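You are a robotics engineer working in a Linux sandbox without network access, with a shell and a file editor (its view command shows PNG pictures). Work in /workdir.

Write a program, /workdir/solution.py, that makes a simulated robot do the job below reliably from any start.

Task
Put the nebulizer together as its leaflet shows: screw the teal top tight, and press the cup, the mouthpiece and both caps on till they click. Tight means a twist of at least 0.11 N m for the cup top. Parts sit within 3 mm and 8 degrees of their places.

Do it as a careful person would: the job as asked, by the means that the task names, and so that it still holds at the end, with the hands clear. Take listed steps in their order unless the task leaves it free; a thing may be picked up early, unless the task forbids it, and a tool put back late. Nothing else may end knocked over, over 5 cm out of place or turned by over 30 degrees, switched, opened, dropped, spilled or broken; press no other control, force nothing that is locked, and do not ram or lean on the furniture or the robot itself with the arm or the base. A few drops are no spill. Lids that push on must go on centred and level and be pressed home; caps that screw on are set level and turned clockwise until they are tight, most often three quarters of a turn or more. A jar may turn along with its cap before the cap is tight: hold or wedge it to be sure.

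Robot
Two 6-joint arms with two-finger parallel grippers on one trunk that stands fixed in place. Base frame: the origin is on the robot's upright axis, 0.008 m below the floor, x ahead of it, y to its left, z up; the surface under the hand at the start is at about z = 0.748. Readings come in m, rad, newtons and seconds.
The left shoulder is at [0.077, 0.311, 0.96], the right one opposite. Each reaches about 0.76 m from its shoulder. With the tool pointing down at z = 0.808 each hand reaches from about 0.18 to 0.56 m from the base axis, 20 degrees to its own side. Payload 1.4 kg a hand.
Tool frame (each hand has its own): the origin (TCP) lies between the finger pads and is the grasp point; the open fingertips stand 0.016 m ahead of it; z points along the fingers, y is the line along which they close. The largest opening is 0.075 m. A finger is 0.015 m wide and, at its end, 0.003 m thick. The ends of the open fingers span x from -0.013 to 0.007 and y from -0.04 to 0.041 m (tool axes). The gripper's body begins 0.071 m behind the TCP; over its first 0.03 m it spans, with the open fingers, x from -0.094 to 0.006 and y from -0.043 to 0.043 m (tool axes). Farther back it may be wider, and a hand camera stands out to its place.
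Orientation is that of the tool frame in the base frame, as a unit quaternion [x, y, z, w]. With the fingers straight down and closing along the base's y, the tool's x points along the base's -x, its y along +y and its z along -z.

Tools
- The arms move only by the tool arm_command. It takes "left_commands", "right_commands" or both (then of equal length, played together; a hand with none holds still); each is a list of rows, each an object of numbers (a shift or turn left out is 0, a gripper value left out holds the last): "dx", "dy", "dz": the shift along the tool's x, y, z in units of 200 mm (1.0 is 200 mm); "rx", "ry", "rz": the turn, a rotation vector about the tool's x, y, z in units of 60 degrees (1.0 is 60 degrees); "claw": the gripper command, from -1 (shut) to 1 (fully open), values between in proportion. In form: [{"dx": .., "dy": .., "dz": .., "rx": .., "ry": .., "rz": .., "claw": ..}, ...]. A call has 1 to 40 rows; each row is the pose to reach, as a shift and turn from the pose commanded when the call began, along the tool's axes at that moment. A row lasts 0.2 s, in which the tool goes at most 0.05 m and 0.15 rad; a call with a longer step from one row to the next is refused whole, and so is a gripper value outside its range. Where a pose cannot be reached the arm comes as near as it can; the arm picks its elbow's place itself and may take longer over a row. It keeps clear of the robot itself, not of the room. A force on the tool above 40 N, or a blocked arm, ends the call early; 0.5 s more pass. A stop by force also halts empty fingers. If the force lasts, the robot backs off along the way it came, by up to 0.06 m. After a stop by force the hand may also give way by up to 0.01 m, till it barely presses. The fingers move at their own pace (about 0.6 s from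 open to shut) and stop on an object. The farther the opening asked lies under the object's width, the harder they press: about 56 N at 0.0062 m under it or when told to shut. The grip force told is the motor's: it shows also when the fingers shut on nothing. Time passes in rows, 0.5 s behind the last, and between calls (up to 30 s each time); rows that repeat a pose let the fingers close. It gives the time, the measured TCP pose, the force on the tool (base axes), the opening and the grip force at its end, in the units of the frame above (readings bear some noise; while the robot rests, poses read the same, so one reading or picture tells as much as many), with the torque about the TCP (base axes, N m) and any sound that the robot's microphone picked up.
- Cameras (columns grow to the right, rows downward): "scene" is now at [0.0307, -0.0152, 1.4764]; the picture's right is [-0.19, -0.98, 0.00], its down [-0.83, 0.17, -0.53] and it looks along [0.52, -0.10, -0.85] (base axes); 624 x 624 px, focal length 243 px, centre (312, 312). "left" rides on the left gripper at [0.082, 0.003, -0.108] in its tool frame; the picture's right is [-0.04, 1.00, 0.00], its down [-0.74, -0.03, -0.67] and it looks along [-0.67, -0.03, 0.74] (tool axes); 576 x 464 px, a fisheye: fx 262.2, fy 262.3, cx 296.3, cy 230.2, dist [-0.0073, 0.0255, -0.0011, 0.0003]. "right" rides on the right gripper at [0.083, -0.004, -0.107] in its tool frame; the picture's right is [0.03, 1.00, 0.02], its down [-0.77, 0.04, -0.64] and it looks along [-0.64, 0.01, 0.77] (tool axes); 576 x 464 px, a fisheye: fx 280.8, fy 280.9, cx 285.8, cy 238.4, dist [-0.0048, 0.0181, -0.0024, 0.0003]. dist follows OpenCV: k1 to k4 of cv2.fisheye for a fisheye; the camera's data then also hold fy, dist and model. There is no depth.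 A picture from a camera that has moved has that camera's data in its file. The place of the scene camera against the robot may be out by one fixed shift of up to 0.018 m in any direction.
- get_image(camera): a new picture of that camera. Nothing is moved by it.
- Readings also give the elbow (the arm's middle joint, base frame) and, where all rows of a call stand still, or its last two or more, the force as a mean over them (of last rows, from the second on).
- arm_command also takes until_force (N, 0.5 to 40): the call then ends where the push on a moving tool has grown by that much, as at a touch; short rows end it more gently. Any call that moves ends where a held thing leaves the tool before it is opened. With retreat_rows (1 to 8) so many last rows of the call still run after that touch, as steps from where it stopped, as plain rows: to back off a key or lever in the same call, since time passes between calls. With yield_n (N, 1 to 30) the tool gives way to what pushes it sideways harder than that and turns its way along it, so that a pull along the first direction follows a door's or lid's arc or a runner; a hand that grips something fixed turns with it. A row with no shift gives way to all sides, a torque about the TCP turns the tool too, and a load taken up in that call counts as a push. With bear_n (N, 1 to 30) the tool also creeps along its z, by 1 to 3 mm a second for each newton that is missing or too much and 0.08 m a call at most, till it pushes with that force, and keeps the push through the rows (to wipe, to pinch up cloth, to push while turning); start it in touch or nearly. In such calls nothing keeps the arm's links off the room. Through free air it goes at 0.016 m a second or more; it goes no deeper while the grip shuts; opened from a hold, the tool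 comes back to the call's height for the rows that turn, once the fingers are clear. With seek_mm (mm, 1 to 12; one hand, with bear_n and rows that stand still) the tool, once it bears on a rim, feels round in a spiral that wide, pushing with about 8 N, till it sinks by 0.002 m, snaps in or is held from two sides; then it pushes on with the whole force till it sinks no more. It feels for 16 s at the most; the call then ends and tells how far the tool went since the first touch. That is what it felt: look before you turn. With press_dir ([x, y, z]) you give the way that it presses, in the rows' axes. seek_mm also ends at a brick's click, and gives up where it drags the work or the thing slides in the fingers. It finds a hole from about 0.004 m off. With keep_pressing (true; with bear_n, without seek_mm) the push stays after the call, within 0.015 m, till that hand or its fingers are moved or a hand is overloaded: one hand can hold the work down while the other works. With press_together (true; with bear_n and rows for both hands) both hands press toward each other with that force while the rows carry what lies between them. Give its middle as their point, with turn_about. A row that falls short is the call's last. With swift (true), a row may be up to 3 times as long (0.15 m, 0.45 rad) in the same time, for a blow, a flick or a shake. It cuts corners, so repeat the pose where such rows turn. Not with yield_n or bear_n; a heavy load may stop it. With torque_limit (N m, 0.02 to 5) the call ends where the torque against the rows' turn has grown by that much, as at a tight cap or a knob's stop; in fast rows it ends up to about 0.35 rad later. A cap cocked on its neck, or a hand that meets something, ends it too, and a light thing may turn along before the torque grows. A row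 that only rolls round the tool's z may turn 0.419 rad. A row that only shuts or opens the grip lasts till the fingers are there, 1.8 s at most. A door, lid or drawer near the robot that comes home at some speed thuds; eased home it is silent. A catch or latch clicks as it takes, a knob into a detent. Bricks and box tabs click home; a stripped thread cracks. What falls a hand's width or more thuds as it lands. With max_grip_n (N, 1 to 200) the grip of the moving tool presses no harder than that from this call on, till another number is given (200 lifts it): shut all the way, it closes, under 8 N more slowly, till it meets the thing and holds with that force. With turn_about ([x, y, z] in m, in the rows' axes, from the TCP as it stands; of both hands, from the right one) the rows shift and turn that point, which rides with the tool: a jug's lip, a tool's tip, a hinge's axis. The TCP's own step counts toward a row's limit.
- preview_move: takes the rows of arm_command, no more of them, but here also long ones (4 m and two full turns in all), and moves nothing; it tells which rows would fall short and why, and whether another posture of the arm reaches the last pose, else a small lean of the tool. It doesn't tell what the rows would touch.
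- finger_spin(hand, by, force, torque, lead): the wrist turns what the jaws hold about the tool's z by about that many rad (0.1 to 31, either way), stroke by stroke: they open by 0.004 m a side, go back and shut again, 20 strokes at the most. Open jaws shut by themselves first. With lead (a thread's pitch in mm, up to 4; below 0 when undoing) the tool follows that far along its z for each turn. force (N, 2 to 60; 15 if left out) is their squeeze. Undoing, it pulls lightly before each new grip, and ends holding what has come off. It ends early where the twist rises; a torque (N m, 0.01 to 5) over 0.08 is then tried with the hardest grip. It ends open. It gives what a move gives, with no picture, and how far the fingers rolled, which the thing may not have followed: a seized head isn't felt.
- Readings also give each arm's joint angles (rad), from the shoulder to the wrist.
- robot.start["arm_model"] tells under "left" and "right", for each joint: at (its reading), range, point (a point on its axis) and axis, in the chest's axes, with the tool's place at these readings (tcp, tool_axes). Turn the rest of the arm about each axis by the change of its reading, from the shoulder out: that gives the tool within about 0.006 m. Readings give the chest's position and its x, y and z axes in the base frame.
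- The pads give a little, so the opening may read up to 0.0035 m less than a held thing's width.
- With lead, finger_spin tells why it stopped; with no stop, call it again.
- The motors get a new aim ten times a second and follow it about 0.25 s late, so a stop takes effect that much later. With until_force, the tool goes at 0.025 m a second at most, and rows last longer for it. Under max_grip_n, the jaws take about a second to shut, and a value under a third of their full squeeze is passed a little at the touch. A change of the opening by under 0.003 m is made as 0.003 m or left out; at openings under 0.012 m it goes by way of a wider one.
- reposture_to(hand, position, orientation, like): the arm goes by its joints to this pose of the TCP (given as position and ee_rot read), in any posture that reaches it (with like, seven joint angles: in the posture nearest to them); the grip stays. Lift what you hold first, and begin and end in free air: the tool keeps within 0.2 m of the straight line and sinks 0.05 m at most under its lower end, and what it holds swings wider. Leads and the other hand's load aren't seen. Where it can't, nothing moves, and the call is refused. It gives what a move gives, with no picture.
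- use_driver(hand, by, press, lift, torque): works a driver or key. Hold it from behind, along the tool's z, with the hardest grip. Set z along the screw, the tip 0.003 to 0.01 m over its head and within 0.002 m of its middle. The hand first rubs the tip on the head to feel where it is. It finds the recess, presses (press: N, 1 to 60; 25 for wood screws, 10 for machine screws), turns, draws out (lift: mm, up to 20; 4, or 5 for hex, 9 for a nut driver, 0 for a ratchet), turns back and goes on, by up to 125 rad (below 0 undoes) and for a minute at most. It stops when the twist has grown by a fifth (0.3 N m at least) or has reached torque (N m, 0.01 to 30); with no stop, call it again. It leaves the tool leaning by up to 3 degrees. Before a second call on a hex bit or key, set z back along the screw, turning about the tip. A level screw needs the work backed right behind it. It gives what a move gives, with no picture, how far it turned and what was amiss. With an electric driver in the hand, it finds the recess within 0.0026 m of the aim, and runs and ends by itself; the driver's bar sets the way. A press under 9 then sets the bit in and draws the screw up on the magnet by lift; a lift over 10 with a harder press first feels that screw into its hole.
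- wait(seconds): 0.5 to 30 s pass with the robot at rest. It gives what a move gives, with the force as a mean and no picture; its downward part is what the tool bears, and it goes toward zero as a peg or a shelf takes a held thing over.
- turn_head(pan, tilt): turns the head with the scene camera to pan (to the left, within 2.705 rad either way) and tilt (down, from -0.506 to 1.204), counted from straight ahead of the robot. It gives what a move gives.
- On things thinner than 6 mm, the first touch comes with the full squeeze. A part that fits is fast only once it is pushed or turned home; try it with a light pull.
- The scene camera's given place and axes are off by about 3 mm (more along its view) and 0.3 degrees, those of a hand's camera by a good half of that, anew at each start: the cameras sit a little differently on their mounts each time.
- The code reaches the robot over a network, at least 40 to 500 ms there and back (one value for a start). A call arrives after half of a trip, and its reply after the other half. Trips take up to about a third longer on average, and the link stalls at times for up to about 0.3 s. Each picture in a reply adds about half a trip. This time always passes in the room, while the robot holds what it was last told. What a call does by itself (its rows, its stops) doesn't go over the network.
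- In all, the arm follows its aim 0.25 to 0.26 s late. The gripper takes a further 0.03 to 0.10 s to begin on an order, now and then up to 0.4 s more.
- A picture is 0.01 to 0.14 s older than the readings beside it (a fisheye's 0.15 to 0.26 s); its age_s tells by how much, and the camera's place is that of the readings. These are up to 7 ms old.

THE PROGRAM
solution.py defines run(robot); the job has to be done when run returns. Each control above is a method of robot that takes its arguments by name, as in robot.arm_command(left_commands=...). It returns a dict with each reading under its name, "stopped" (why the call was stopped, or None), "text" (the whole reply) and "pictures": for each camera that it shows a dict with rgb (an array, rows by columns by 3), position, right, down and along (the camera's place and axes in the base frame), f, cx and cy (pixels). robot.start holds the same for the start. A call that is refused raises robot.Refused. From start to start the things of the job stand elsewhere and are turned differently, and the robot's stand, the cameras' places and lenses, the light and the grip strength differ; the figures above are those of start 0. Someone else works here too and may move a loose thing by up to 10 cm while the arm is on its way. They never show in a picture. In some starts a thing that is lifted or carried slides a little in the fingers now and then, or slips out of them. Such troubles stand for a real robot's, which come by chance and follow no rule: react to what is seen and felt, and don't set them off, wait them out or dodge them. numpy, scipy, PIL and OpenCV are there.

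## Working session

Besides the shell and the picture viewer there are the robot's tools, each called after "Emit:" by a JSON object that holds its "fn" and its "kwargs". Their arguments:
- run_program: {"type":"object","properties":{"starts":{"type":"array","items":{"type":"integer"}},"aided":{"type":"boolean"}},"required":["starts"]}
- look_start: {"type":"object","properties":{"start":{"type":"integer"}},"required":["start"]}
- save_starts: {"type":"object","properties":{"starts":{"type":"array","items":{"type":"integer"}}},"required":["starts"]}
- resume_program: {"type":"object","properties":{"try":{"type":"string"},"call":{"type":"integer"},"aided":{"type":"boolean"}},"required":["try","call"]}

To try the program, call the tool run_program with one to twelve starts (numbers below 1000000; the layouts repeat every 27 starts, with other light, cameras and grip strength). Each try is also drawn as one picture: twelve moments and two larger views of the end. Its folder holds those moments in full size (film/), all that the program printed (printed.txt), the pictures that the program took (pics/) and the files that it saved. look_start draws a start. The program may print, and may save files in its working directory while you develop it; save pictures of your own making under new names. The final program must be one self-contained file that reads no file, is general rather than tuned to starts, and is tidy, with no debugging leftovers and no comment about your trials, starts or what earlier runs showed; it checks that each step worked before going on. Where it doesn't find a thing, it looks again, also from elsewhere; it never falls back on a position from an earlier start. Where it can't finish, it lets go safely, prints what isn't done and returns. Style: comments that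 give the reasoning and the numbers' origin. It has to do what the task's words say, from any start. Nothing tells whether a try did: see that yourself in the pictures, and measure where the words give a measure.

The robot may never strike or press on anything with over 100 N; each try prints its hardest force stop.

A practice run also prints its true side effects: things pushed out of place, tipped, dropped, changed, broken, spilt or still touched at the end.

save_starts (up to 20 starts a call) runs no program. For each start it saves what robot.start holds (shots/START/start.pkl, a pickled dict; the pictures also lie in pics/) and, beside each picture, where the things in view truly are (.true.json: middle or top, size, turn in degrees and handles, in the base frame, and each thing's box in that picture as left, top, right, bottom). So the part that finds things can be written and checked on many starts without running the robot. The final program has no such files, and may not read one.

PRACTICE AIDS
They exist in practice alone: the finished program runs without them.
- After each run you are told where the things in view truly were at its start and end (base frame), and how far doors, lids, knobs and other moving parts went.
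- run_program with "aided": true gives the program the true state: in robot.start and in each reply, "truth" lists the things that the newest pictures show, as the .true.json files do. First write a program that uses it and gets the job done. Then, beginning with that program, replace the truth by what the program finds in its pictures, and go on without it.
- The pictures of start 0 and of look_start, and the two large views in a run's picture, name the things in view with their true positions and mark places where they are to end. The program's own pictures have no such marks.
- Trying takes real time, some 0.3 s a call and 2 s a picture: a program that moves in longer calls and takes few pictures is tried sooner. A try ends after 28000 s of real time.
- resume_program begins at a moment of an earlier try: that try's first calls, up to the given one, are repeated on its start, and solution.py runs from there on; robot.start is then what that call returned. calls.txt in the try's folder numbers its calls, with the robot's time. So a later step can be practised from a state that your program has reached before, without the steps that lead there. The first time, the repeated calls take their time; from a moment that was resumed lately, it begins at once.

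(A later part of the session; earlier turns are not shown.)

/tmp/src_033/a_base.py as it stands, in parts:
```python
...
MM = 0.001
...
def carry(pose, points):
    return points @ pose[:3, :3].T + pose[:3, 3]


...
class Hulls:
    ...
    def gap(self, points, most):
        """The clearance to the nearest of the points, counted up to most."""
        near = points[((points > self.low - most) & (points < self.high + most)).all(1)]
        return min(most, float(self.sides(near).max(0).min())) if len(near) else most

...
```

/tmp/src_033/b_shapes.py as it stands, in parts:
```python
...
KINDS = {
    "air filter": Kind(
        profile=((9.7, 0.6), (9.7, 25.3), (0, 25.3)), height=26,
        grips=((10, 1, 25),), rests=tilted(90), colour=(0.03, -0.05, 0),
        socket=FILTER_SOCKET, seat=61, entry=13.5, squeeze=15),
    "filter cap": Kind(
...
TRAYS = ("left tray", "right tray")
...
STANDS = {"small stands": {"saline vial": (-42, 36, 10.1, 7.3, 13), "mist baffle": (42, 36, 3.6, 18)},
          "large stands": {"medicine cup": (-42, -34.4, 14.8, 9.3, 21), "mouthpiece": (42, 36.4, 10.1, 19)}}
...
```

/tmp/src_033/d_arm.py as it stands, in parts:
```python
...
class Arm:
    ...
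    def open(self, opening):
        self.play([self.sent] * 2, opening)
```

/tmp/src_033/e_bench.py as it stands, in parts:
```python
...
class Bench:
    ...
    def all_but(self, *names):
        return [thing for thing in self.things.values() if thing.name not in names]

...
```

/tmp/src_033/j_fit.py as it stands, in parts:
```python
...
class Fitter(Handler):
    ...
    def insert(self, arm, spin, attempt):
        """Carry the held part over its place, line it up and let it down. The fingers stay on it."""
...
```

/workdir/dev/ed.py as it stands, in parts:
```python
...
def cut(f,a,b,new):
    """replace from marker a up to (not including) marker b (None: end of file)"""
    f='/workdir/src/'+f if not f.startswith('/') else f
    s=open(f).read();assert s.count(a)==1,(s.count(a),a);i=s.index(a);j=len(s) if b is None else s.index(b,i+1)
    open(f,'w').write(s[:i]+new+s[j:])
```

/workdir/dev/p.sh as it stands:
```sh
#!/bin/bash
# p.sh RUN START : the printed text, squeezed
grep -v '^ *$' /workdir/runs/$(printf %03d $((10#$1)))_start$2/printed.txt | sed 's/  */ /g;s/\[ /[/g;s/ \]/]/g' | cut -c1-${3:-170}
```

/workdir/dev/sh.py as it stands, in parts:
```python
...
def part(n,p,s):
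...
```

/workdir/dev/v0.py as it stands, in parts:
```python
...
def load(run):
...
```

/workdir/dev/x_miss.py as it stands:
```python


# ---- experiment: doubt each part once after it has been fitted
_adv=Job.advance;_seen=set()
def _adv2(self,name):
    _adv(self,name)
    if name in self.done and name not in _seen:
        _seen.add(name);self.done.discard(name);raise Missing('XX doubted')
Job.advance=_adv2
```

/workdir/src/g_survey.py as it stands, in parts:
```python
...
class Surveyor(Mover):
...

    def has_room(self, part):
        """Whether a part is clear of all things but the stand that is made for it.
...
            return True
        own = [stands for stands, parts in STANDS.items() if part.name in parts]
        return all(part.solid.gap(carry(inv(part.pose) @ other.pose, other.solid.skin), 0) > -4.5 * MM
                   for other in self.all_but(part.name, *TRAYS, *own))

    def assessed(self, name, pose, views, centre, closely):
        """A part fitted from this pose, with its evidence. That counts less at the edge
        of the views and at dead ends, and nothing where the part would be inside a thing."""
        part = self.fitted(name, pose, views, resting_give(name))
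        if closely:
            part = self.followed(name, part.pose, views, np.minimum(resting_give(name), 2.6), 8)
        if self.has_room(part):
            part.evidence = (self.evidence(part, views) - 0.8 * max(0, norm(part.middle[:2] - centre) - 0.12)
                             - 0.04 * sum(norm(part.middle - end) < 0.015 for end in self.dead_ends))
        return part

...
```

```bash
cd /workdir; grep -n -A6 "def has_room" src/g_survey.py; python - <<'E'
import sys;sys.path.insert(0,'dev')
from ed import *
cut('g_survey.py','    def has_room(self, part):','    def assessed(','''    def has_room(self, part):
        """Whether a part is clear of all things but the stand that is made for it.
        In its place, give or take its travel there, it encloses what it goes onto."""
        kind, at = KINDS[part.name], inv(self.compressor.pose) @ part.pose
        if norm(at[:3, 3] / self.scale / MM - np.r_[kind.socket, kind.seat]) < 12:
            return True
        own = [stands for stands, parts in STANDS.items() if part.name in parts]
        return all(part.solid.gap(carry(inv(part.pose) @ other.pose, other.solid.skin), 0) > -4.5 * MM
                   for other in self.all_but(part.name, *TRAYS, *own))

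''')
E
dev/mk.sh x_miss.py; wc -l /tmp/snap.txt; pgrep -f snap.py
```

```text
61:    def has_room(self, part):
62-        """Whether a part is clear of all things but the stand that is made for it."""
63-        own = [stands for stands, parts in STANDS.items() if part.name in parts]
64-        return all(part.solid.gap(carry(inv(part.pose) @ other.pose, other.solid.skin), 0) > -4.5 * MM
65-                   for other in self.all_but(part.name, *TRAYS, *own))
66-
67-    def assessed(self, name, pose, views, centre, closely):
2280 solution.py
45 /tmp/snap.txt
20052
20358
```

Emit:
{"fn": "run_program", "kwargs": {"starts": [264,244], "aided": true}}

```text
start 264: the program ran to its end; ended at 1419 s after 842 calls; force stops 0; side effects: none; picture: runs/042_start264/film.png
truly, at the start (base frame, m): nebulizer compressor middle [0.545, -0.029, 0.785], turned -107.0 degrees; air filter middle [0.551, 0.18, 0.762], turned -104.0 degrees; saline vial middle [0.57, 0.269, 0.774], turned -71.0 degrees; mist baffle middle [0.587, 0.224, 0.772], turned 98.0 degrees; filter cap middle [0.532, 0.214, 0.765], turned -59.0 degrees; medicine cup middle [0.451, -0.211, 0.769], turned 131.0 degrees; cup top middle [0.471, -0.362, 0.766], turned 159.0 degrees; mouthpiece middle [0.498, -0.251, 0.773], turned 161.0 degrees; valve cap middle [0.529, -0.175, 0.758], turned 45.0 degrees; nebulizer cup tray middle [0.47, -0.221, 0.756], turned -109.0 degrees
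truly, at the end (base frame, m): nebulizer compressor middle [0.523, -0.063, 0.787], turned -114.0 degrees; saline vial middle [0.521, -0.003, 0.828], turned -111.0 degrees; mist baffle middle [0.513, -0.106, 0.854], turned 66.0 degrees; filter cap middle [0.568, -0.024, 0.82], turned -57.0 degrees; medicine cup middle [0.512, -0.106, 0.838], turned -71.0 degrees; cup top middle [0.513, -0.105, 0.875], turned 124.0 degrees; mouthpiece middle [0.495, -0.096, 0.905], turned -114.0 degrees; valve cap middle [0.514, -0.103, 0.928], turned -28.0 degrees; nebulizer cup tray middle [0.467, -0.224, 0.756], turned -108.0 degrees; nebulizer filter tray middle [0.577, 0.221, 0.755], turned -95.0 degrees

start 244: the program ran to its end; ended at 1839 s after 1031 calls; force stops 0; side effects: none; picture: runs/042_start244/film.png
truly, at the start (base frame, m): nebulizer compressor middle [0.548, -0.08, 0.784], turned -112.0 degrees; air filter middle [0.527, 0.138, 0.761], turned -22.0 degrees; saline vial middle [0.592, 0.157, 0.773], turned -138.0 degrees; mist baffle middle [0.587, 0.093, 0.771], turned 171.0 degrees; filter cap middle [0.524, 0.206, 0.764], turned 100.0 degrees; medicine cup middle [0.434, -0.25, 0.768], turned 108.0 degrees; cup top middle [0.423, -0.409, 0.765], turned 31.0 degrees; mouthpiece middle [0.492, -0.294, 0.773], turned 152.0 degrees; valve cap middle [0.516, -0.213, 0.757], turned 74.0 degrees; nebulizer cup tray middle [0.47, -0.26, 0.755], turned -118.0 degrees
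truly, at the end (base frame, m): nebulizer compressor middle [0.536, -0.103, 0.786], turned -115.0 degrees; saline vial middle [0.535, -0.042, 0.828], turned -162.0 degrees; mist baffle middle [0.524, -0.145, 0.854], turned -171.0 degrees; filter cap middle [0.581, -0.064, 0.819], turned 78.0 degrees; medicine cup middle [0.524, -0.146, 0.838], turned -160.0 degrees; cup top middle [0.525, -0.145, 0.875], turned 39.0 degrees; mouthpiece middle [0.507, -0.135, 0.905], turned -116.0 degrees; valve cap middle [0.526, -0.143, 0.929], turned -97.0 degrees; nebulizer cup tray middle [0.469, -0.26, 0.755], turned -119.0 degrees; nebulizer filter tray middle [0.561, 0.161, 0.754], turned -107.0 degrees
```

```bash
cd /workdir; cat > dev/f.sh <<'E'
#!/bin/bash
# finds and troubles of the last N runs, after the survey
for d in $(ls -d /workdir/runs/* | tail -$1); do echo "## ${d##*/}"; grep -E "find |DROPPED|^[a-z ]+: |Trace|Error|Stopped|assembled|Not done" $d/printed.txt | grep -vE '^\[(22|39)\]' | cut -c1-70| sed -E 's/ \[ *-?[0-9]+\..*//; s/^\[[0-9]+\] (find )?//; s/^[a-z ]+: /! /' | tr '\n' ';' | cut -c1-1500; echo; done
E
chmod +x dev/f.sh; dev/f.sh 2; wc -l /tmp/snap.txt; python - <<'E'
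import pickle,glob,os,numpy as np
n=0
for f in sorted(glob.glob('/tmp/ss_old/*')):
    A=pickle.load(open(f,'rb'));B=pickle.load(open(f.replace('ss_old','ss'),'rb'));n+=1
    for k in A:
        if k not in B or np.linalg.norm(A[k][1]-B[k][1])>.003 or abs(A[k][0][:3,2]@B[k][0][:3,2])<.98: print(f[12:25],k,k in B and (np.round((B[k][1]-A[k][1])*1e3,1),round(A[k][2],2),round(B[k][2],2)))
print(n)
E
grep -c "||" /tmp/snap.txt; grep -E "Error" /tmp/snap.txt | head
```

```text
## 042_start244
! XX doubted;air filter 0.36;! XX doubted;filter cap 0.46;! XX doubted;saline vial 0.27;saline vial 0.34;valve cap 0.55;cup top 0.41;mouthpiece 0.28;medicine cup 0.26;medicine cup 0.28;medicine cup 0.51;! XX doubted;medicine cup 0.34;! XX doubted;mist baffle 0.38;! XX doubted;cup top 0.41;valve cap 0.55;mouthpiece 0.27;mouthpiece 0.35;! XX doubted;mouthpiece 0.31;mouthpiece 0.38;! the right hand is held up by something;! XX doubted;valve cap 0.51;valve cap 0.54;The nebulizer is assembled.;

## 042_start264
mist baffle 0.54;filter cap 0.5;saline vial 0.4;air filter 0.28;air filter 0.33;! XX doubted;air filter 0.38;! XX doubted;filter cap 0.49;! XX doubted;saline vial 0.34;! XX doubted;medicine cup 0.39;! XX doubted;mist baffle 0.36;! XX doubted;cup top 0.46;! XX doubted;mouthpiece 0.33;mouthpiece 0.45;! the right hand was stopped: out of reach;! the right hand is held up by something;! XX doubted;valve cap 0.48;The nebulizer is assembled.;

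59 /tmp/snap.txt
022_start48_f compressor (array([-1.7, -5.8,  0. ]), 0.0, 0.0)
022_start48_f left tray (array([-2.2, -5.6, -0. ]), 0.0, 0.0)
022_start48_f mist baffle (array([-2.2, -5.5, -0. ]), np.float64(0.47), np.float64(0.47))
022_start48_f filter cap (array([-2.2, -5.7, -0. ]), np.float64(0.44), np.float64(0.44))
022_start48_f saline vial (array([-2.3, -5.6,  0. ]), np.float64(0.38), np.float64(0.38))
022_start48_f air filter (array([-2.1, -5.7, -0. ]), np.float64(0.34), np.float64(0.34))
022_start48_f small stands (array([-2.1, -5.5, -0. ]), 0.0, 0.0)
022_start48_f right tray (array([-1.3, -6. , -0. ]), 0.0, 0.0)
022_start48_f valve cap (array([-1.4, -5.9,  0. ]), np.float64(0.6), np.float64(0.6))
022_start48_f cup top (array([-1. , -6.1, -0. ]), np.float64(0.43), np.float64(0.43))
022_start48_f mouthpiece (array([-1.2, -6. , -0. ]), np.float64(0.31), np.float64(0.31))
022_start48_f medicine cup (array([-1.3, -6.1, -0. ]), np.float64(0.26), np.float64(0.26))
022_start48_f large stands (array([-1.3, -6. , -0. ]), 0.0, 0.0)
028_start227_ left tray (array([-3. ,  1.9, -2. ]), 0.0, 0.0)
028_start227_ small stands (array([-3.1,  1.9, -1.9]), 0.0, 0.0)
034_start253_ left tray (array([-5.7, -2.9, -0. ]), 0.0, 0.0)
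034_start253_ mist baffle (array([-5. , -2.7, -0.1]), np.float64(0.5), np.float64(0.5))
034_start253_ filter cap (array([-6.9, -2.7,  0. ]), np.float64(0.42), np.float64(0.43))
034_start253_ saline vial (array([-8. , -2.2,  0. ]), np.float64(0.4), np.float64(0.4))
034_start253_ air filter (array([-5.9, -3.8,  0. ]), np.float64(0.3), np.float64(0.3))
034_start253_ small stands (array([-5.8, -2.1, -0. ]), 0.0, 0.0)
034_start253_ right tray (array([ 5.1, -2.9,  0.8]), 0.0, 0.0)
034_start253_ valve cap (array([ 4.2, -1.4, -0. ]), np.float64(0.56), np.float64(0.56))
034_start253_ medicine cup (array([ 4.2, -3.3,  0. ]), np.float64(0.37), np.float64(0.35))
034_start253_ mouthpiece (array([ 6. , -1.9, -0.1]), np.float64(0.35), np.float64(0.35))
034_start253_ cup top (array([ 6.4, -4. , -0.1]), np.float64(0.33), np.float64(0.33))
034_start253_ large stands (array([ 5.1, -2.9,  0.8]), 0.0, 0.0)
034_start254_ right tray (array([ 0.7, -2.3, -2.6]), 0.0, 0.0)
034_start254_ large stands (array([ 0.7, -2.4, -2.5]), 0.0, 0.0)
035_start264_ air filter (array([25.7, 51.2, -7.5]), np.float64(0.21), np.float64(0.2))
59
59
```

```bash
cd /workdir; ls runs | tail -5; dev/p.sh 42 264 200 | tail -80
```

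```text
041_start244
041_start250
041_start264
042_start244
042_start264
[561] ms [0.19 0. 0.] [-0.9 0.6 0.3] [0.1 0.3 0.1 -0.1 0.6 0.4] E 191.3 14.8 4.0 t3 y-93 T 191.9 12.9 3.7 t2 y-92
[563] grip 25.2 26.37 60.0
[574] ms [0.31 0.34 0.21 0.69] [-0. -1.1 1.] [0.1 1.7 -1.7] [1. 0. -0. -1. 0.7 -1.3] E 3.4 -18.5 182.9 t2 y-2 T 4.3 -20.0 183.1 t2 y-1
[578] ms [0.29 0.32 0.21 0.69] [-0.1 0. 0.2] [-0.4 0.1 0.3] [0.1 0.2 0.2 -0.5 1. 4.1] E -0.3 -20.8 167.6 t1 y4 T -0.7 -21.6 168.2 t0 y1
[582] ms [0.31 0.26 0.21 0.69] [-0.7 0.2 -0.2] [-0.4 0.1 0.1] [0. 0.1 -0.1 -0.2 0.1 0.4] E 0.5 -20.2 160.2 t0 y1 T -0.7 -21.6 160.8 t1 y-2
[593] lowered 11 rubs 0 stalled 9.91 [-0.94 -0.5 -8.72] T -0.7 -21.6 148.1 t2 y-2
[595] ms [0.33 0.31 0.21 0.68] [-0.2 -0.1 -0.5] [-0.4 -0.1 0.2] [-0. 0. 0.1 0. 0. 0.2] E -0.0 -20.2 148.0 t1 y1 T -0.7 -21.6 148.1 t2 y-2
[596] p 5 [0.54 -0.96 -0.47] [0.2 -0.3 4.5]
[597] p 10 [-0.86 -0.66 -3.07] [-1.1 -0.2 7.7]
[598] p 15 [-1.86 -1.06 -6.97] [-0.9 -0.4 13.6]
 !599 None ['heard: snap']
[599] p 20 [-2.76 -0.96 -12.37] [1.4 0.9 16.6]
[608] ms [0.31 0.32 0.21 0.68] [0.2 -0. 0.8] [0.4 0.6 0.8] [-0. -0.3 0. -0.3 0.6 -0.9] E -0.3 -20.6 138.5 t1 y-1 T -0.7 -21.6 138.5 t1 y-2
mouthpiece: XX doubted
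[608] TROUBLE step
[619] find mouthpiece 0.33 [559. -73.64 902.18] 1.0
[619] == mouthpiece None
[619] detour 4.59
[622] ms [0.21 0.59 0.77] [-0. -0.6 0.8] [0.2 -0.1 -0. -0.1 0.3 -0.3] E -10.0 18.7 138.6 t0 y-152 T -0.7 -21.6 138.5 t1 y-2
[630] exposure 0.92 0.91
[631] ms [0.34 0.61 0.8] [-1. -0.2 -0.7] [0.2 -0.5 -0.1 -0.3 0.3 -1.3] E -9.6 19.0 138.5 t0 y-153 T -0.7 -21.6 138.5 t1 y-2
[634] grip 25.3 26.37 59.8
 !644 None ['heard: pop']
[665] lowered 21 rubs 0 stalled 8.07 [-0.35 -0.4 -4.83] T 72.3 -216.2 15.3 t36 y36
[681] find mouthpiece 0.45 [265.43 -74.75 759.9] 0.8
[681] == mouthpiece ('right', 28, 44, 8.9)
 !683 None ["right hand out of reach, approached as far as the arm can: row 9 (row 9: the arm would meet the robot's body; short by 0.003 m and 0.0 rad)"]
mouthpiece: the right hand was stopped: out of reach
[683] TROUBLE travel
[688] == mouthpiece ('right', 42, 44, 10.2)
[691] ms [0.47 0.63 0.67] [0.6 2.8 3.5] [0.2 -1.8 -0.3 0.9 -0.4 0.2] E 77.8 -253.1 -11.7 t37 y-5 T 77.5 -253.8 -9.1 t37 y-5
[697] exposure 1.0 1.0
[698] ms [0.26 0.63 0.64] [1.2 -2.5 -0.1] [1.6 -0.2 -0.2 -0.2 -0. 0.1] E 77.4 -251.5 -11.9 t37 y-5 T 77.5 -253.8 -9.1 t37 y-5
[699] grip 25.2 26.34 59.6
[711] ms [0.4 0.31 0.65 0.75] [3. -0.6 2.7] [3.3 -1.7 1.4] [1. -0.1 -0.4 -0.2 -0.9 0.4] E -1.5 -22.2 187.6 t2 y1 T -5.5 -23.1 191.9 t1 y1
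[715] ms [0.39 0.36 0.68 0.73] [1.8 -0.1 -1.3] [1. -1.6 0.4] [-0.4 -0. 0.2 0. 0.2 -0.4] E 0.5 -20.0 167.6 t1 y-0 T -3.9 -21.2 171.7 t1 y0
[723] ms [0.4 0.28 0.66 0.77] [0.3 -0. 0.5] [0.1 -0.8 0.4] [-0.3 -0.1 0.1 0.1 -0.2 0.2] E 0.5 -20.4 159.9 t1 y-0 T -4.9 -21.7 165.3 t1 y0
[736] lowered 13 rubs 0 stalled 11.99 [-0.12 -0.56 -9.47] T -4.5 -22.6 153.6 t1 y0
[738] ms [0.42 0.23 0.66 0.77] [0.3 -0. -0.6] [-0.2 -0.4 -0.2] [0.3 0.1 -0.5 0. -0.7 -0.4] E -0.6 -20.9 148.6 t2 y-1 T -4.5 -22.6 153.6 t1 y0
[739] p 5 [0.72 -1.98 4.77] [-3.2 -1.5 4.2]
[740] p 10 [0.72 -2.58 1.47] [1.7 -0.4 11.4]
 !741 None ['heard: snap']
[741] p 15 [-0.58 -2.98 -4.83] [-4.4 -1.2 13.6]
[750] ms [0.4 0.32 0.66 0.74] [-1.5 0.3 1.8] [0.6 -0.1 -0.6] [-0.2 0. -0.2 -0.7 0.2 -1.5] E -0.6 -20.9 138.2 t1 y-1 T -3.5 -22.2 144.0 t1 y0
[750] == valve cap ('right', 49, 21, 8.2)
[754] ms [0.49 0.62 0.39] [-5. -2.2 4.2] [-0.5 -1.5 -0.1 0.7 -0. 0.1] E 66.6 42.0 3.7 t1 y114 T 69.4 44.0 4.8 t0 y155
valve cap: the right hand is held up by something
[755] TROUBLE take_hold
[765] == valve cap ('right', 49, 21, 8.7)
[768] ms [0.41 0.75 0.45] [-3.6 0.2 5.3] [-2.7 -0.9 -0.2 0.4 0.6 0.1] E 67.6 42.1 3.6 t2 y115 T 69.0 45.0 4.8 t0 y155
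[773] exposure 1.0 1.0
[774] ms [0.24 0.57 0.45] [-0.1 0.2 -0.7] [-0.2 -0.6 -0.1 0.3 0.4 0.1] E 68.3 42.1 3.5 t2 y115 T 69.0 45.0 4.8 t0 y155
[775] grip 25.7 27.28 60.2
[788] ms [0.26 0.47 0.33 0.68] [2.5 -2.8 1.7] [-0.2 -1.6 0.8] [1.7 0. -0.4 -0.2 0.1 0.] E -0.1 2.6 222.0 t1 y46 T -4.8 1.7 226.9 t3 y85
[793] ms [0.32 0.42 0.35 0.73] [0.2 -1.8 -0.4] [-0.9 -1.1 0.8] [0.1 0.1 -0. -0. 0.3 0.] E 0.8 2.1 202.4 t2 y46 T -4.4 0.7 206.7 t2 y85
[797] ms [0.25 0.44 0.33 0.74] [0.3 0. 0.2] [-0.7 -0.7 0.5] [-0.1 0. -0. -0.2 -0.4 0.] E 0.3 1.0 193.7 t2 y46 T -4.0 -0.3 199.3 t3 y86
[803] lowered 6 rubs 0 stalled 2.91 [-1.26 -1.13 -1.47] T -5.8 1.2 186.5 t2 y86
[805] ms [0.25 0.47 0.33 0.75] [0.3 0. -0.6] [-0.4 -1. 0.3] [-0.9 -0. -0.5 -0. -2.8 0.] E -0.6 1.6 181.2 t5 y46 T -5.8 1.2 186.5 t2 y86
[806] p 5 [1.22 -0.24 5.95] [-1.3 -0.7 6.9]
[807] p 10 [0.32 0.76 3.65] [-2.5 -0.6 11.9]
 !808 None ['heard: snap']
[808] p 15 [-1.68 -0.24 0.15] [-2.9 -0.2 16.5]
[818] ms [0.62 0.57 0.33 0.75] [0.9 2.1 1.3] [-0.1 0.2 -0.] [0.1 -0.3 0.5 0.2 0.4 0.] E -0.1 1.4 180.5 t0 y45 T -5.4 0.3 185.5 t2 y86
valve cap: XX doubted
[818] TROUBLE step
[837] find valve cap 0.48 [515.31 -105.96 925.74] 1.0
[837] shade valve cap 0.32 -0.26 1
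[837] shade valve cap 0.35 -0.27 1
[837] shade valve cap 0.27 -0.28 1
[837] votes -0.51 [0.01 -0.04 1.] {'yaw': -28.0, 'tilt': 2}
[841] inspect air filter 0.0 0.0 T -1.3 0.5 62.6 t2 y47
[841] inspect filter cap 0.56 0.45 T -1.3 0.5 62.8 t2 y57
[841] inspect saline vial 0.56 0.33 T -1.4 -0.2 62.3 t2 y3
[841] inspect medicine cup 0.21 0.28 T -1.5 -0.4 70.0 t2 y43
[841] inspect mist baffle 0.0 0.0 T -1.9 0.6 92.0 t2 y-180
[841] inspect cup top 0.38 0.28 T -2.9 0.2 116.4 t2 y-122
[841] inspect mouthpiece 0.58 0.02 T -3.9 -21.2 144.3 t2 y0
[841] inspect valve cap 0.6 0.47 T -5.3 0.3 185.8 t2 y86
The nebulizer is assembled.
END calls 843 pics 197 cpu 1114
```

```bash
cd /workdir; cat src/z_run.py; cat dev/x_miss.py
```

```text
# ---------------------------------------------------------------------- the job

ATTEMPTS = 9        # for each step
AWKWARD = 9.5       # a hold's cost from which it may pay to lay the part down in between


class Job(Fitter):
    """The leaflet's steps, each checked, and taken up again after trouble."""

    def __init__(self, robot):
        super().__init__(robot)
        self.fast = set()           # the parts that have clicked or are screwed tight
        self.done = set()
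        self.last_seen = dict.fromkeys(KINDS, np.array([0.45, 0.0]))    # at first, the middle of the reach

    def resync(self, arm):
        """After a stop, the commanded pose is known only roughly. That will have to do if this is refused."""
        if not arm.in_step:
            with suppress(self.robot.Refused):
                arm.reposture(arm.read)

    def in_place(self, part):
        """Whether a part sits a little inside of the task's 3 mm and 8 degrees,
        but for the way that it has to be pressed or screwed down."""
        aside, above, turn = self.offset(part, part.pose)
        return aside < 2.5 * MM and -0.012 < above < (KINDS[part.name].bind + 2.5) * MM and turn < 7 * DEG

    def find(self, name):
        """Make sure where a part is; it may turn out to be in its place."""
        if self.doubtful(name):
            self.locate(name, self.things[name].middle[:2] if name in self.things else self.last_seen[name])
            part = self.things[name]
            if self.in_place(part):
                self.mount(part, part.pose)
            else:
                self.fast.discard(name)
        return self.things[name]

    def fetch(self, part):
        """Take a part so that it can go home, and return the arm; or else lay it down handier."""
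        hold = self.plan_home(part.name, part.pose)
        dbg('==', part.name, hold and (hold.arm.side, round(hold.pitch / DEG), round(float(hold.pinch[2, 3] * 1e3)), round(float(hold.cost), 1)))
        if hold is None or (hold.cost > AWKWARD and not self.tried["detour"]):
            self.tried["detour"] += 1
            cost, first, between = self.plan_detour(part.name)
            dbg('detour', cost)
            if cost < (hold.cost if hold else np.inf):
                self.pick(first, part)
                return self.set_down(first.arm, [between] + self.lay_bys(part.name, first.arm, shaky=True))
        if hold is None:
            raise Missing(f"the {part.name} cannot be taken as it seems to lie")
        self.pick(hold, part)
        return hold.arm

    def bring(self, arm):
        """Put the held part in its place. True if the same hold will do to finish the step."""
        part, roughly = arm.held, arm.hold.roughly
        spin = self.best_spin(arm, self.home(part.name, roughly))
        attempt = self.tried["insert"] % 4
        self.tried["insert"] += 1
        if spin is None or attempt == 3:
            self.set_down(arm, self.lay_bys(part.name, arm, shaky=True))
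            return False
        self.insert(arm, spin, attempt)
        if roughly and not self.clicked:
            self.let_go(arm)
            self.measure(arm, part, watched=True)
            if KINDS[part.name].spout:
                part.fix()
                part.evidence = SURE
            return False
        return True

    def make_fast(self, arm, part):
        if part.name == "cup top":
            return self.screw(arm, part)
        self.tried["press"] += 1
        self.press(arm, part)
        if not self.clicked:
            # The next attempt grips it anew; every second one also lifts it off.
            if self.tried["press"] % 2 == 0:
                part.fix()
            raise Trouble(f"the {part.name} has not clicked")

    def advance(self, name):
        """One attempt at a step, from whatever state the last one left."""
        arm = next((arm for arm in self.arms if arm.held), None)
        part = arm.held if arm else self.find(name)
        watched = not self.mounted(name)
        if watched:
            arm = arm or self.fetch(part)
            if not (arm and self.bring(arm)):
                return
        if name not in self.fast and (KINDS[name].bind or name == "cup top"):
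            if not arm:
                hold = self.plan(name, part.pose, self.home(name))
                if hold is None:
                    raise Missing(f"the {name} cannot be reached")
                arm = hold.arm
                self.take_hold(hold, part, KINDS[name].squeeze)
            self.make_fast(arm, part)
            self.fast.add(name)
        if arm:
            self.let_go(arm)
            self.resync(arm)
            seen = self.measure(arm, part, watched and name != "cup top") > GONE
            if not (seen and (name in self.fast or self.in_place(part))):
                raise Missing(f"the {name} has not stayed in its place")
        self.done.add(name)

    def get_clear(self):
        """Let go of what is not carried, draw the hands away and bring them into step."""
        for arm in self.arms:
            part, arm.held = arm.held, None
            if part:
                self.last_seen[part.name] = arm.pose[:2, 3]
                with suppress(Stopped):
                    arm.grip(KINDS[part.name].squeeze)
                arm.held = part if arm.opening > 0.4 * arm.hold.width else None
            if arm.hold and not arm.held:
                self.let_go(arm)
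            elif not self.is_clear(arm):
                self.withdraw(arm)
            self.resync(arm)

    def regroup(self):
        """After trouble, measure the compressor anew with the nearest free hand."""
        self.get_clear()
        self.park_both()
        self.loosen(0.005)
        nearest = min(self.arms, key=lambda arm: (bool(arm.held), norm((arm.base - self.compressor.pose)[:2, 3])))
        self.find_compressor(nearest, 1)

    def step(self, name):
        """Work at a step until it is done or the attempts are used up."""
        self.tried.clear()
        self.grasps_tried.clear()
        self.dead_ends.clear()
        self.listen()
        troubled = False
        for _ in range(ATTEMPTS):
            try:
                if troubled:
                    self.regroup()
                    troubled = False
                self.advance(name)
            except (Trouble, self.robot.Refused) as why:
                print(f"{name}: {why}")
                dbg('TROUBLE', _tb.extract_tb(why.__traceback__)[-2].name)
                troubled = True
                if isinstance(why, Missing) and name in self.things:
                    self.things[name].fix()
                    self.things[name].evidence = 0.0
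                    self.dead_ends.append(self.things[name].middle)
            if name in self.done:
                return
        raise Trouble(f"the {name} could not be fitted")

    def inspect(self):
        """A last look at the whole: a part that should show and does not is to do again."""
        views = self.overview(self.arms[1], self.compressor.pose[:2, 3], 0.15, (-25, 15))
        fitted = [thing for thing in self.all_but() if self.mounted(thing.name)]
        self.align(views, [])
        for part in fitted[1:]:
            shown = np.mean([Outline(view, part, fitted).share for view in views])
            dbg('inspect', part.name, shown, self.evidence(part, views), tru(part.name, self))
            if shown > 0.4 and self.evidence(self.fitted(part.name, part.pose, views, AT_REST), views) < GONE / 2:
                self.last_seen[part.name] = self.things.pop(part.name).middle[:2]
                self.done.discard(part.name)

    def assemble(self):
        self.survey()
        for _ in range(3):
            for name in KINDS:
                if name not in self.done:
                    self.step(name)
            self.inspect()
            if len(self.done) == len(KINDS):
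                return

    def stand_back(self):
        self.get_clear()
        for arm in self.arms:
            if arm.held:
                self.set_down(arm, self.lay_bys(arm.held.name, arm, shaky=True))
        self.park_both()


def run(robot):
    job = Job(robot)
    for stage in (job.assemble, job.stand_back):
        try:
            stage()
        except (Trouble, robot.Refused) as why:
            print(f"Stopped: {why}")
    left = [name for name in KINDS if name not in job.done]
    print("Not done: " + ", ".join(left) if left else "The nebulizer is assembled.")


# ---- experiment: doubt each part once after it has been fitted
_adv=Job.advance;_seen=set()
def _adv2(self,name):
    _adv(self,name)
    if name in self.done and name not in _seen:
        _seen.add(name);self.done.discard(name);raise Missing('XX doubted')
Job.advance=_adv2
```

```bash
cd /workdir; cat src/g_survey.py
```

```text
# ------------------------------------------------------------ finding the parts

# Evidence: parts score 0.2 to 0.6, look-alikes up to 0.3, bare places under 0.1.
GONE, FOUND, SURE = 0.12, 0.19, 0.3
SPAN = 0.18         # how far around the middle of its views a search goes
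PATCHES = list(itertools.product((0.36, 0.55), (-0.42, -0.21, 0, 0.21, 0.42)))     # they cover the hands' reach
HOLLOW = 0.27       # log brightness of a cap's rim over its middle: under 0.15 if closed, over 0.4 if open
SPINS = [rz(turn * DEG) for turn in range(0, 360, 15)]


class Surveyor(Mover):
    """Finds the trays and the loose parts."""

    def __init__(self, robot):
        super().__init__(robot)
        self.dead_ends = []     # where the part of the step at hand was thought to be, to no avail

    def mounted(self, name):
        return name in self.things and self.things[name].link.hangs_on(self.compressor.link)

    def home(self, name, roughly=False):
        """Where a part belongs, on what takes it as last measured; roughly, before it is pressed."""
        kind = KINDS[name]
        pose = self.compressor.pose @ shift(*np.r_[kind.socket, kind.seat + roughly * kind.bind] * self.scale * MM)
        if kind.onto:
            under = self.things[kind.onto]
            pose[:2, 3] = carry(under.pose, UP * under.solid.high[2])[:2]
        return pose

    def loose_near(self, centre):
        return [thing for thing in self.all_but(*STANDS)
                if not self.mounted(thing.name) and norm(thing.middle[:2] - centre) < SPAN]

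    def find_stands(self, tray, views):
        """Which ring and peg the tray has, and which way round it lies. Grey on grey,
        they show faintly. So it also counts that their parts stand where they
        would be, and that the tray would face the same way as the compressor."""
        def score(thing):
            edges = sum(line.share * line.salience() for line in outlines(views, [thing], self.all_but())) / len(views)
            taken = sum(norm((inv(thing.pose) @ self.things[part].pose)[:2, 3] / self.scale / MM - stand[:2]) < 8
                        for part, stand in STANDS[thing.name].items() if part in self.things)
            return edges + 0.15 * taken + 0.05 * thing.pose[:3, 0] @ self.compressor.pose[:3, 0]

        stands = max((Thing(name, self.solids[name], Link(tray.pose @ rz(turn)))
                      for name in STANDS for turn in (0, np.pi) if name not in self.things), key=score)
        self.things[stands.name] = stands

    def guesses(self, name, views, centre, level):
        """Rough poses of a part near the centre, standing or lying at about this level (mm)."""
        solid, floor = self.solids[name], TABLE + level * self.scale * MM
        if level == PLATE:
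            for sunk, spin in itertools.product((0, 4, 8), SPINS if KINDS[name].spout else SPINS[:1]):
                yield shift(z=-sunk * MM) @ self.home(name, roughly=True) @ spin
        for attitudes in (tilted(0), KINDS[name].rests):
            for pose in search(solid, KINDS[name].colour, self.rests(name, attitudes, floor), views, centre, SPAN,
                               2.5 * MM, self.all_but(name, *STANDS), keep=8):
                yield shift(z=self.floor_at(carry(pose, solid.middle)) - floor) @ pose

    def has_room(self, part):
        """Whether a part is clear of all things but the stand that is made for it.
        In its place, give or take its travel there, it encloses what it goes onto."""
        kind, at = KINDS[part.name], inv(self.compressor.pose) @ part.pose
        if norm(at[:3, 3] / self.scale / MM - np.r_[kind.socket, kind.seat]) < 12:
            return True
        own = [stands for stands, parts in STANDS.items() if part.name in parts]
        return all(part.solid.gap(carry(inv(part.pose) @ other.pose, other.solid.skin), 0) > -4.5 * MM
                   for other in self.all_but(part.name, *TRAYS, *own))

    def assessed(self, name, pose, views, centre, closely):
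        """A part fitted from this pose, with its evidence. That counts less at the edge
        of the views and at dead ends, and nothing where the part would be inside a thing."""
        part = self.fitted(name, pose, views, resting_give(name))
        if closely:
            part = self.followed(name, part.pose, views, np.minimum(resting_give(name), 2.6), 8)
        if self.has_room(part):
            part.evidence = (self.evidence(part, views) - 0.8 * max(0, norm(part.middle[:2] - centre) - 0.12)
                             - 0.04 * sum(norm(part.middle - end) < 0.015 for end in self.dead_ends))
        return part

    def is_reversed(self, cap, views):
        """Whether a cap's top and foot are the other way round, which its outline cannot tell.
        The top is evenly shaded; the foot is a light rim about a dark hollow."""
        votes = 0.0
        for view in views:
            facing = unit(view.link.pose[:3, 3] - cap.middle) @ cap.pose[:3, 2]
            rings = np.outer((0.35, 0.86), (cap.solid.high[0], 0)) + (0, cap.solid.high[2] * (facing > 0))
            end = carry(cap.pose, turned(rings)[1:])
            if abs(facing) > 0.25 and view.shows(np.vstack(end), self.all_but(cap.name)).mean() > 0.9:
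                inner, rim = view.tints(view.project(end))[..., 2]
                votes += facing * (np.percentile(rim, 20) - inner.mean() - HOLLOW)
                dbg('shade', cap.name, facing, float(np.percentile(rim, 20) - inner.mean()), 1)
        dbg('votes', votes, cap.pose[:3, 2], {k: v for k, v in LOG.truth.get(cap.name, {}).items() if k in ('tilt', 'yaw')})
        return votes > 0

    def take_stock(self, names, views, centre, levels=(FLOOR,)):
        """Look for these parts, and keep what beats an earlier find. The clearest
        goes first: it helps to align the views for the pale ones."""
        found = [self.assessed(name, pose, views, centre, False) for name in names for level in levels
                 for pose in self.guesses(name, views, centre, level)]
        while True:
            found = [part for name in names for part in
                     sorted((part for part in found if part.name == name), key=lambda part: -part.evidence)[:5]]
            found = [self.assessed(part.name, part.pose, views, centre, True)
                     for part in found if part.evidence > GONE / 2]
            best = max(found, key=lambda part: part.evidence, default=None)
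            if best is None or best.evidence < FOUND:
                return
            found = [part for part in found if part.name != best.name]
            dbg('find', best.name, best.evidence, best.middle * 1e3, round(best.pose[2, 2], 1))
            if best.name not in self.things or best.evidence > self.things[best.name].evidence:
                if KINDS[best.name].cap and self.is_reversed(best, views):
                    best.link = Link(best.pose @ about(best.solid.middle, rx(np.pi)))
                self.things[best.name] = best
                self.align(views, self.loose_near(centre))

    def doubtful(self, name):
        return name not in self.things or not (self.mounted(name) or self.things[name].evidence >= SURE)

    def survey_side(self, arm):
        """Find the tray on this arm's side of the compressor anew, and the parts on and about it."""
        name = arm.side + " tray"
        centre = self.compressor.pose[:2, 3] + [-0.04, -0.24 * arm.mirror]
        if name in self.things:
            centre = self.things[name].pose[:2, 3]
            self.things = {key: thing for key, thing in self.things.items()
                           if self.mounted(key) or norm(thing.middle[:2] - centre) > SPAN}
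        views = self.overview(arm, centre, 0.12, (0,))
        tray = self.find_tray(name, views, centre)
        centre = tray.pose[:2, 3] if tray else centre
        views += self.overview(arm, centre, 0.08, (-40, 0, 40))
        tray = self.find_tray(name, views, centre) or tray
        if tray:
            self.align(views, [tray])
        self.take_stock([part for part in KINDS if not self.mounted(part)], views, centre)
        if tray:
            self.find_stands(tray, views)

    def look_for(self, name, centre, radius, slope):
        """Search a patch for a part. After each dead end the views come from other sides."""
        swings = np.array([-40, 0, 40]) + (0, 15, -15)[len(self.dead_ends) % 3]
        views = self.overview(self.arms[int(centre[1] < 0)], centre, radius, swings, slope)
        self.align(views, self.loose_near(centre))
        self.take_stock([name], views, centre, (FLOOR, PLATE))

    def verify(self, name):
        """Keep a faint find only if close and low views have it as well.
        In those, a shadow or a tray's corner no longer looks like a part."""
        if name in self.things and self.doubtful(name):
            faint = self.things.pop(name)
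            self.look_for(name, faint.middle[:2], 0.04, 33)
            if name in self.things and self.doubtful(name) and norm(self.things[name].middle - faint.middle) > 0.01:
                del self.things[name]
        return name in self.things

    def locate(self, name, last):
        """Look for a part near where it was last known, then on the trays from
        lower down, and then all over the table."""
        self.things.pop(name, None)
        for arm in self.arms:
            tray = self.things.get(arm.side + " tray")
            if tray is None or norm(tray.middle[:2] - last) < 0.13:
                self.survey_side(arm)
        trays = [self.things[tray].middle[:2] for tray in TRAYS if tray in self.things]
        looks = [(centre, slope) for centres, slope in (([last], 48), (trays, 36), (np.array(PATCHES), 55))
                 for centre in sorted(centres, key=lambda centre: norm(centre - last))]
        while not self.verify(name):
            if not looks:
                self.dead_ends.clear()
                raise Trouble(f"the {name} is not to be found")
            centre, slope = looks.pop(0)
            self.look_for(name, centre, 0.09, slope)

    def find_compressor(self, arm, postures):
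        """Measure the compressor with a hand; the head tells where to look if need be."""
        if any(each.calibrated for each in self.arms) and self.calibrate(arm, postures):
            return
        for pan in (0.0, 0.3, -0.3):
            self.park_both()
            self.robot.turn_head(pan=pan, tilt=0.9)
            if self.spot_compressor() and self.calibrate(arm, postures):
                return
        raise Trouble("the compressor is not to be found")

    def survey(self):
        for arm in self.arms:
            arm.reposture(self.parking(arm))
            self.check_mount(arm)
        for arm in self.arms:
            self.park(self.other(arm))
            self.find_compressor(arm, 4)
            self.survey_side(arm)
```

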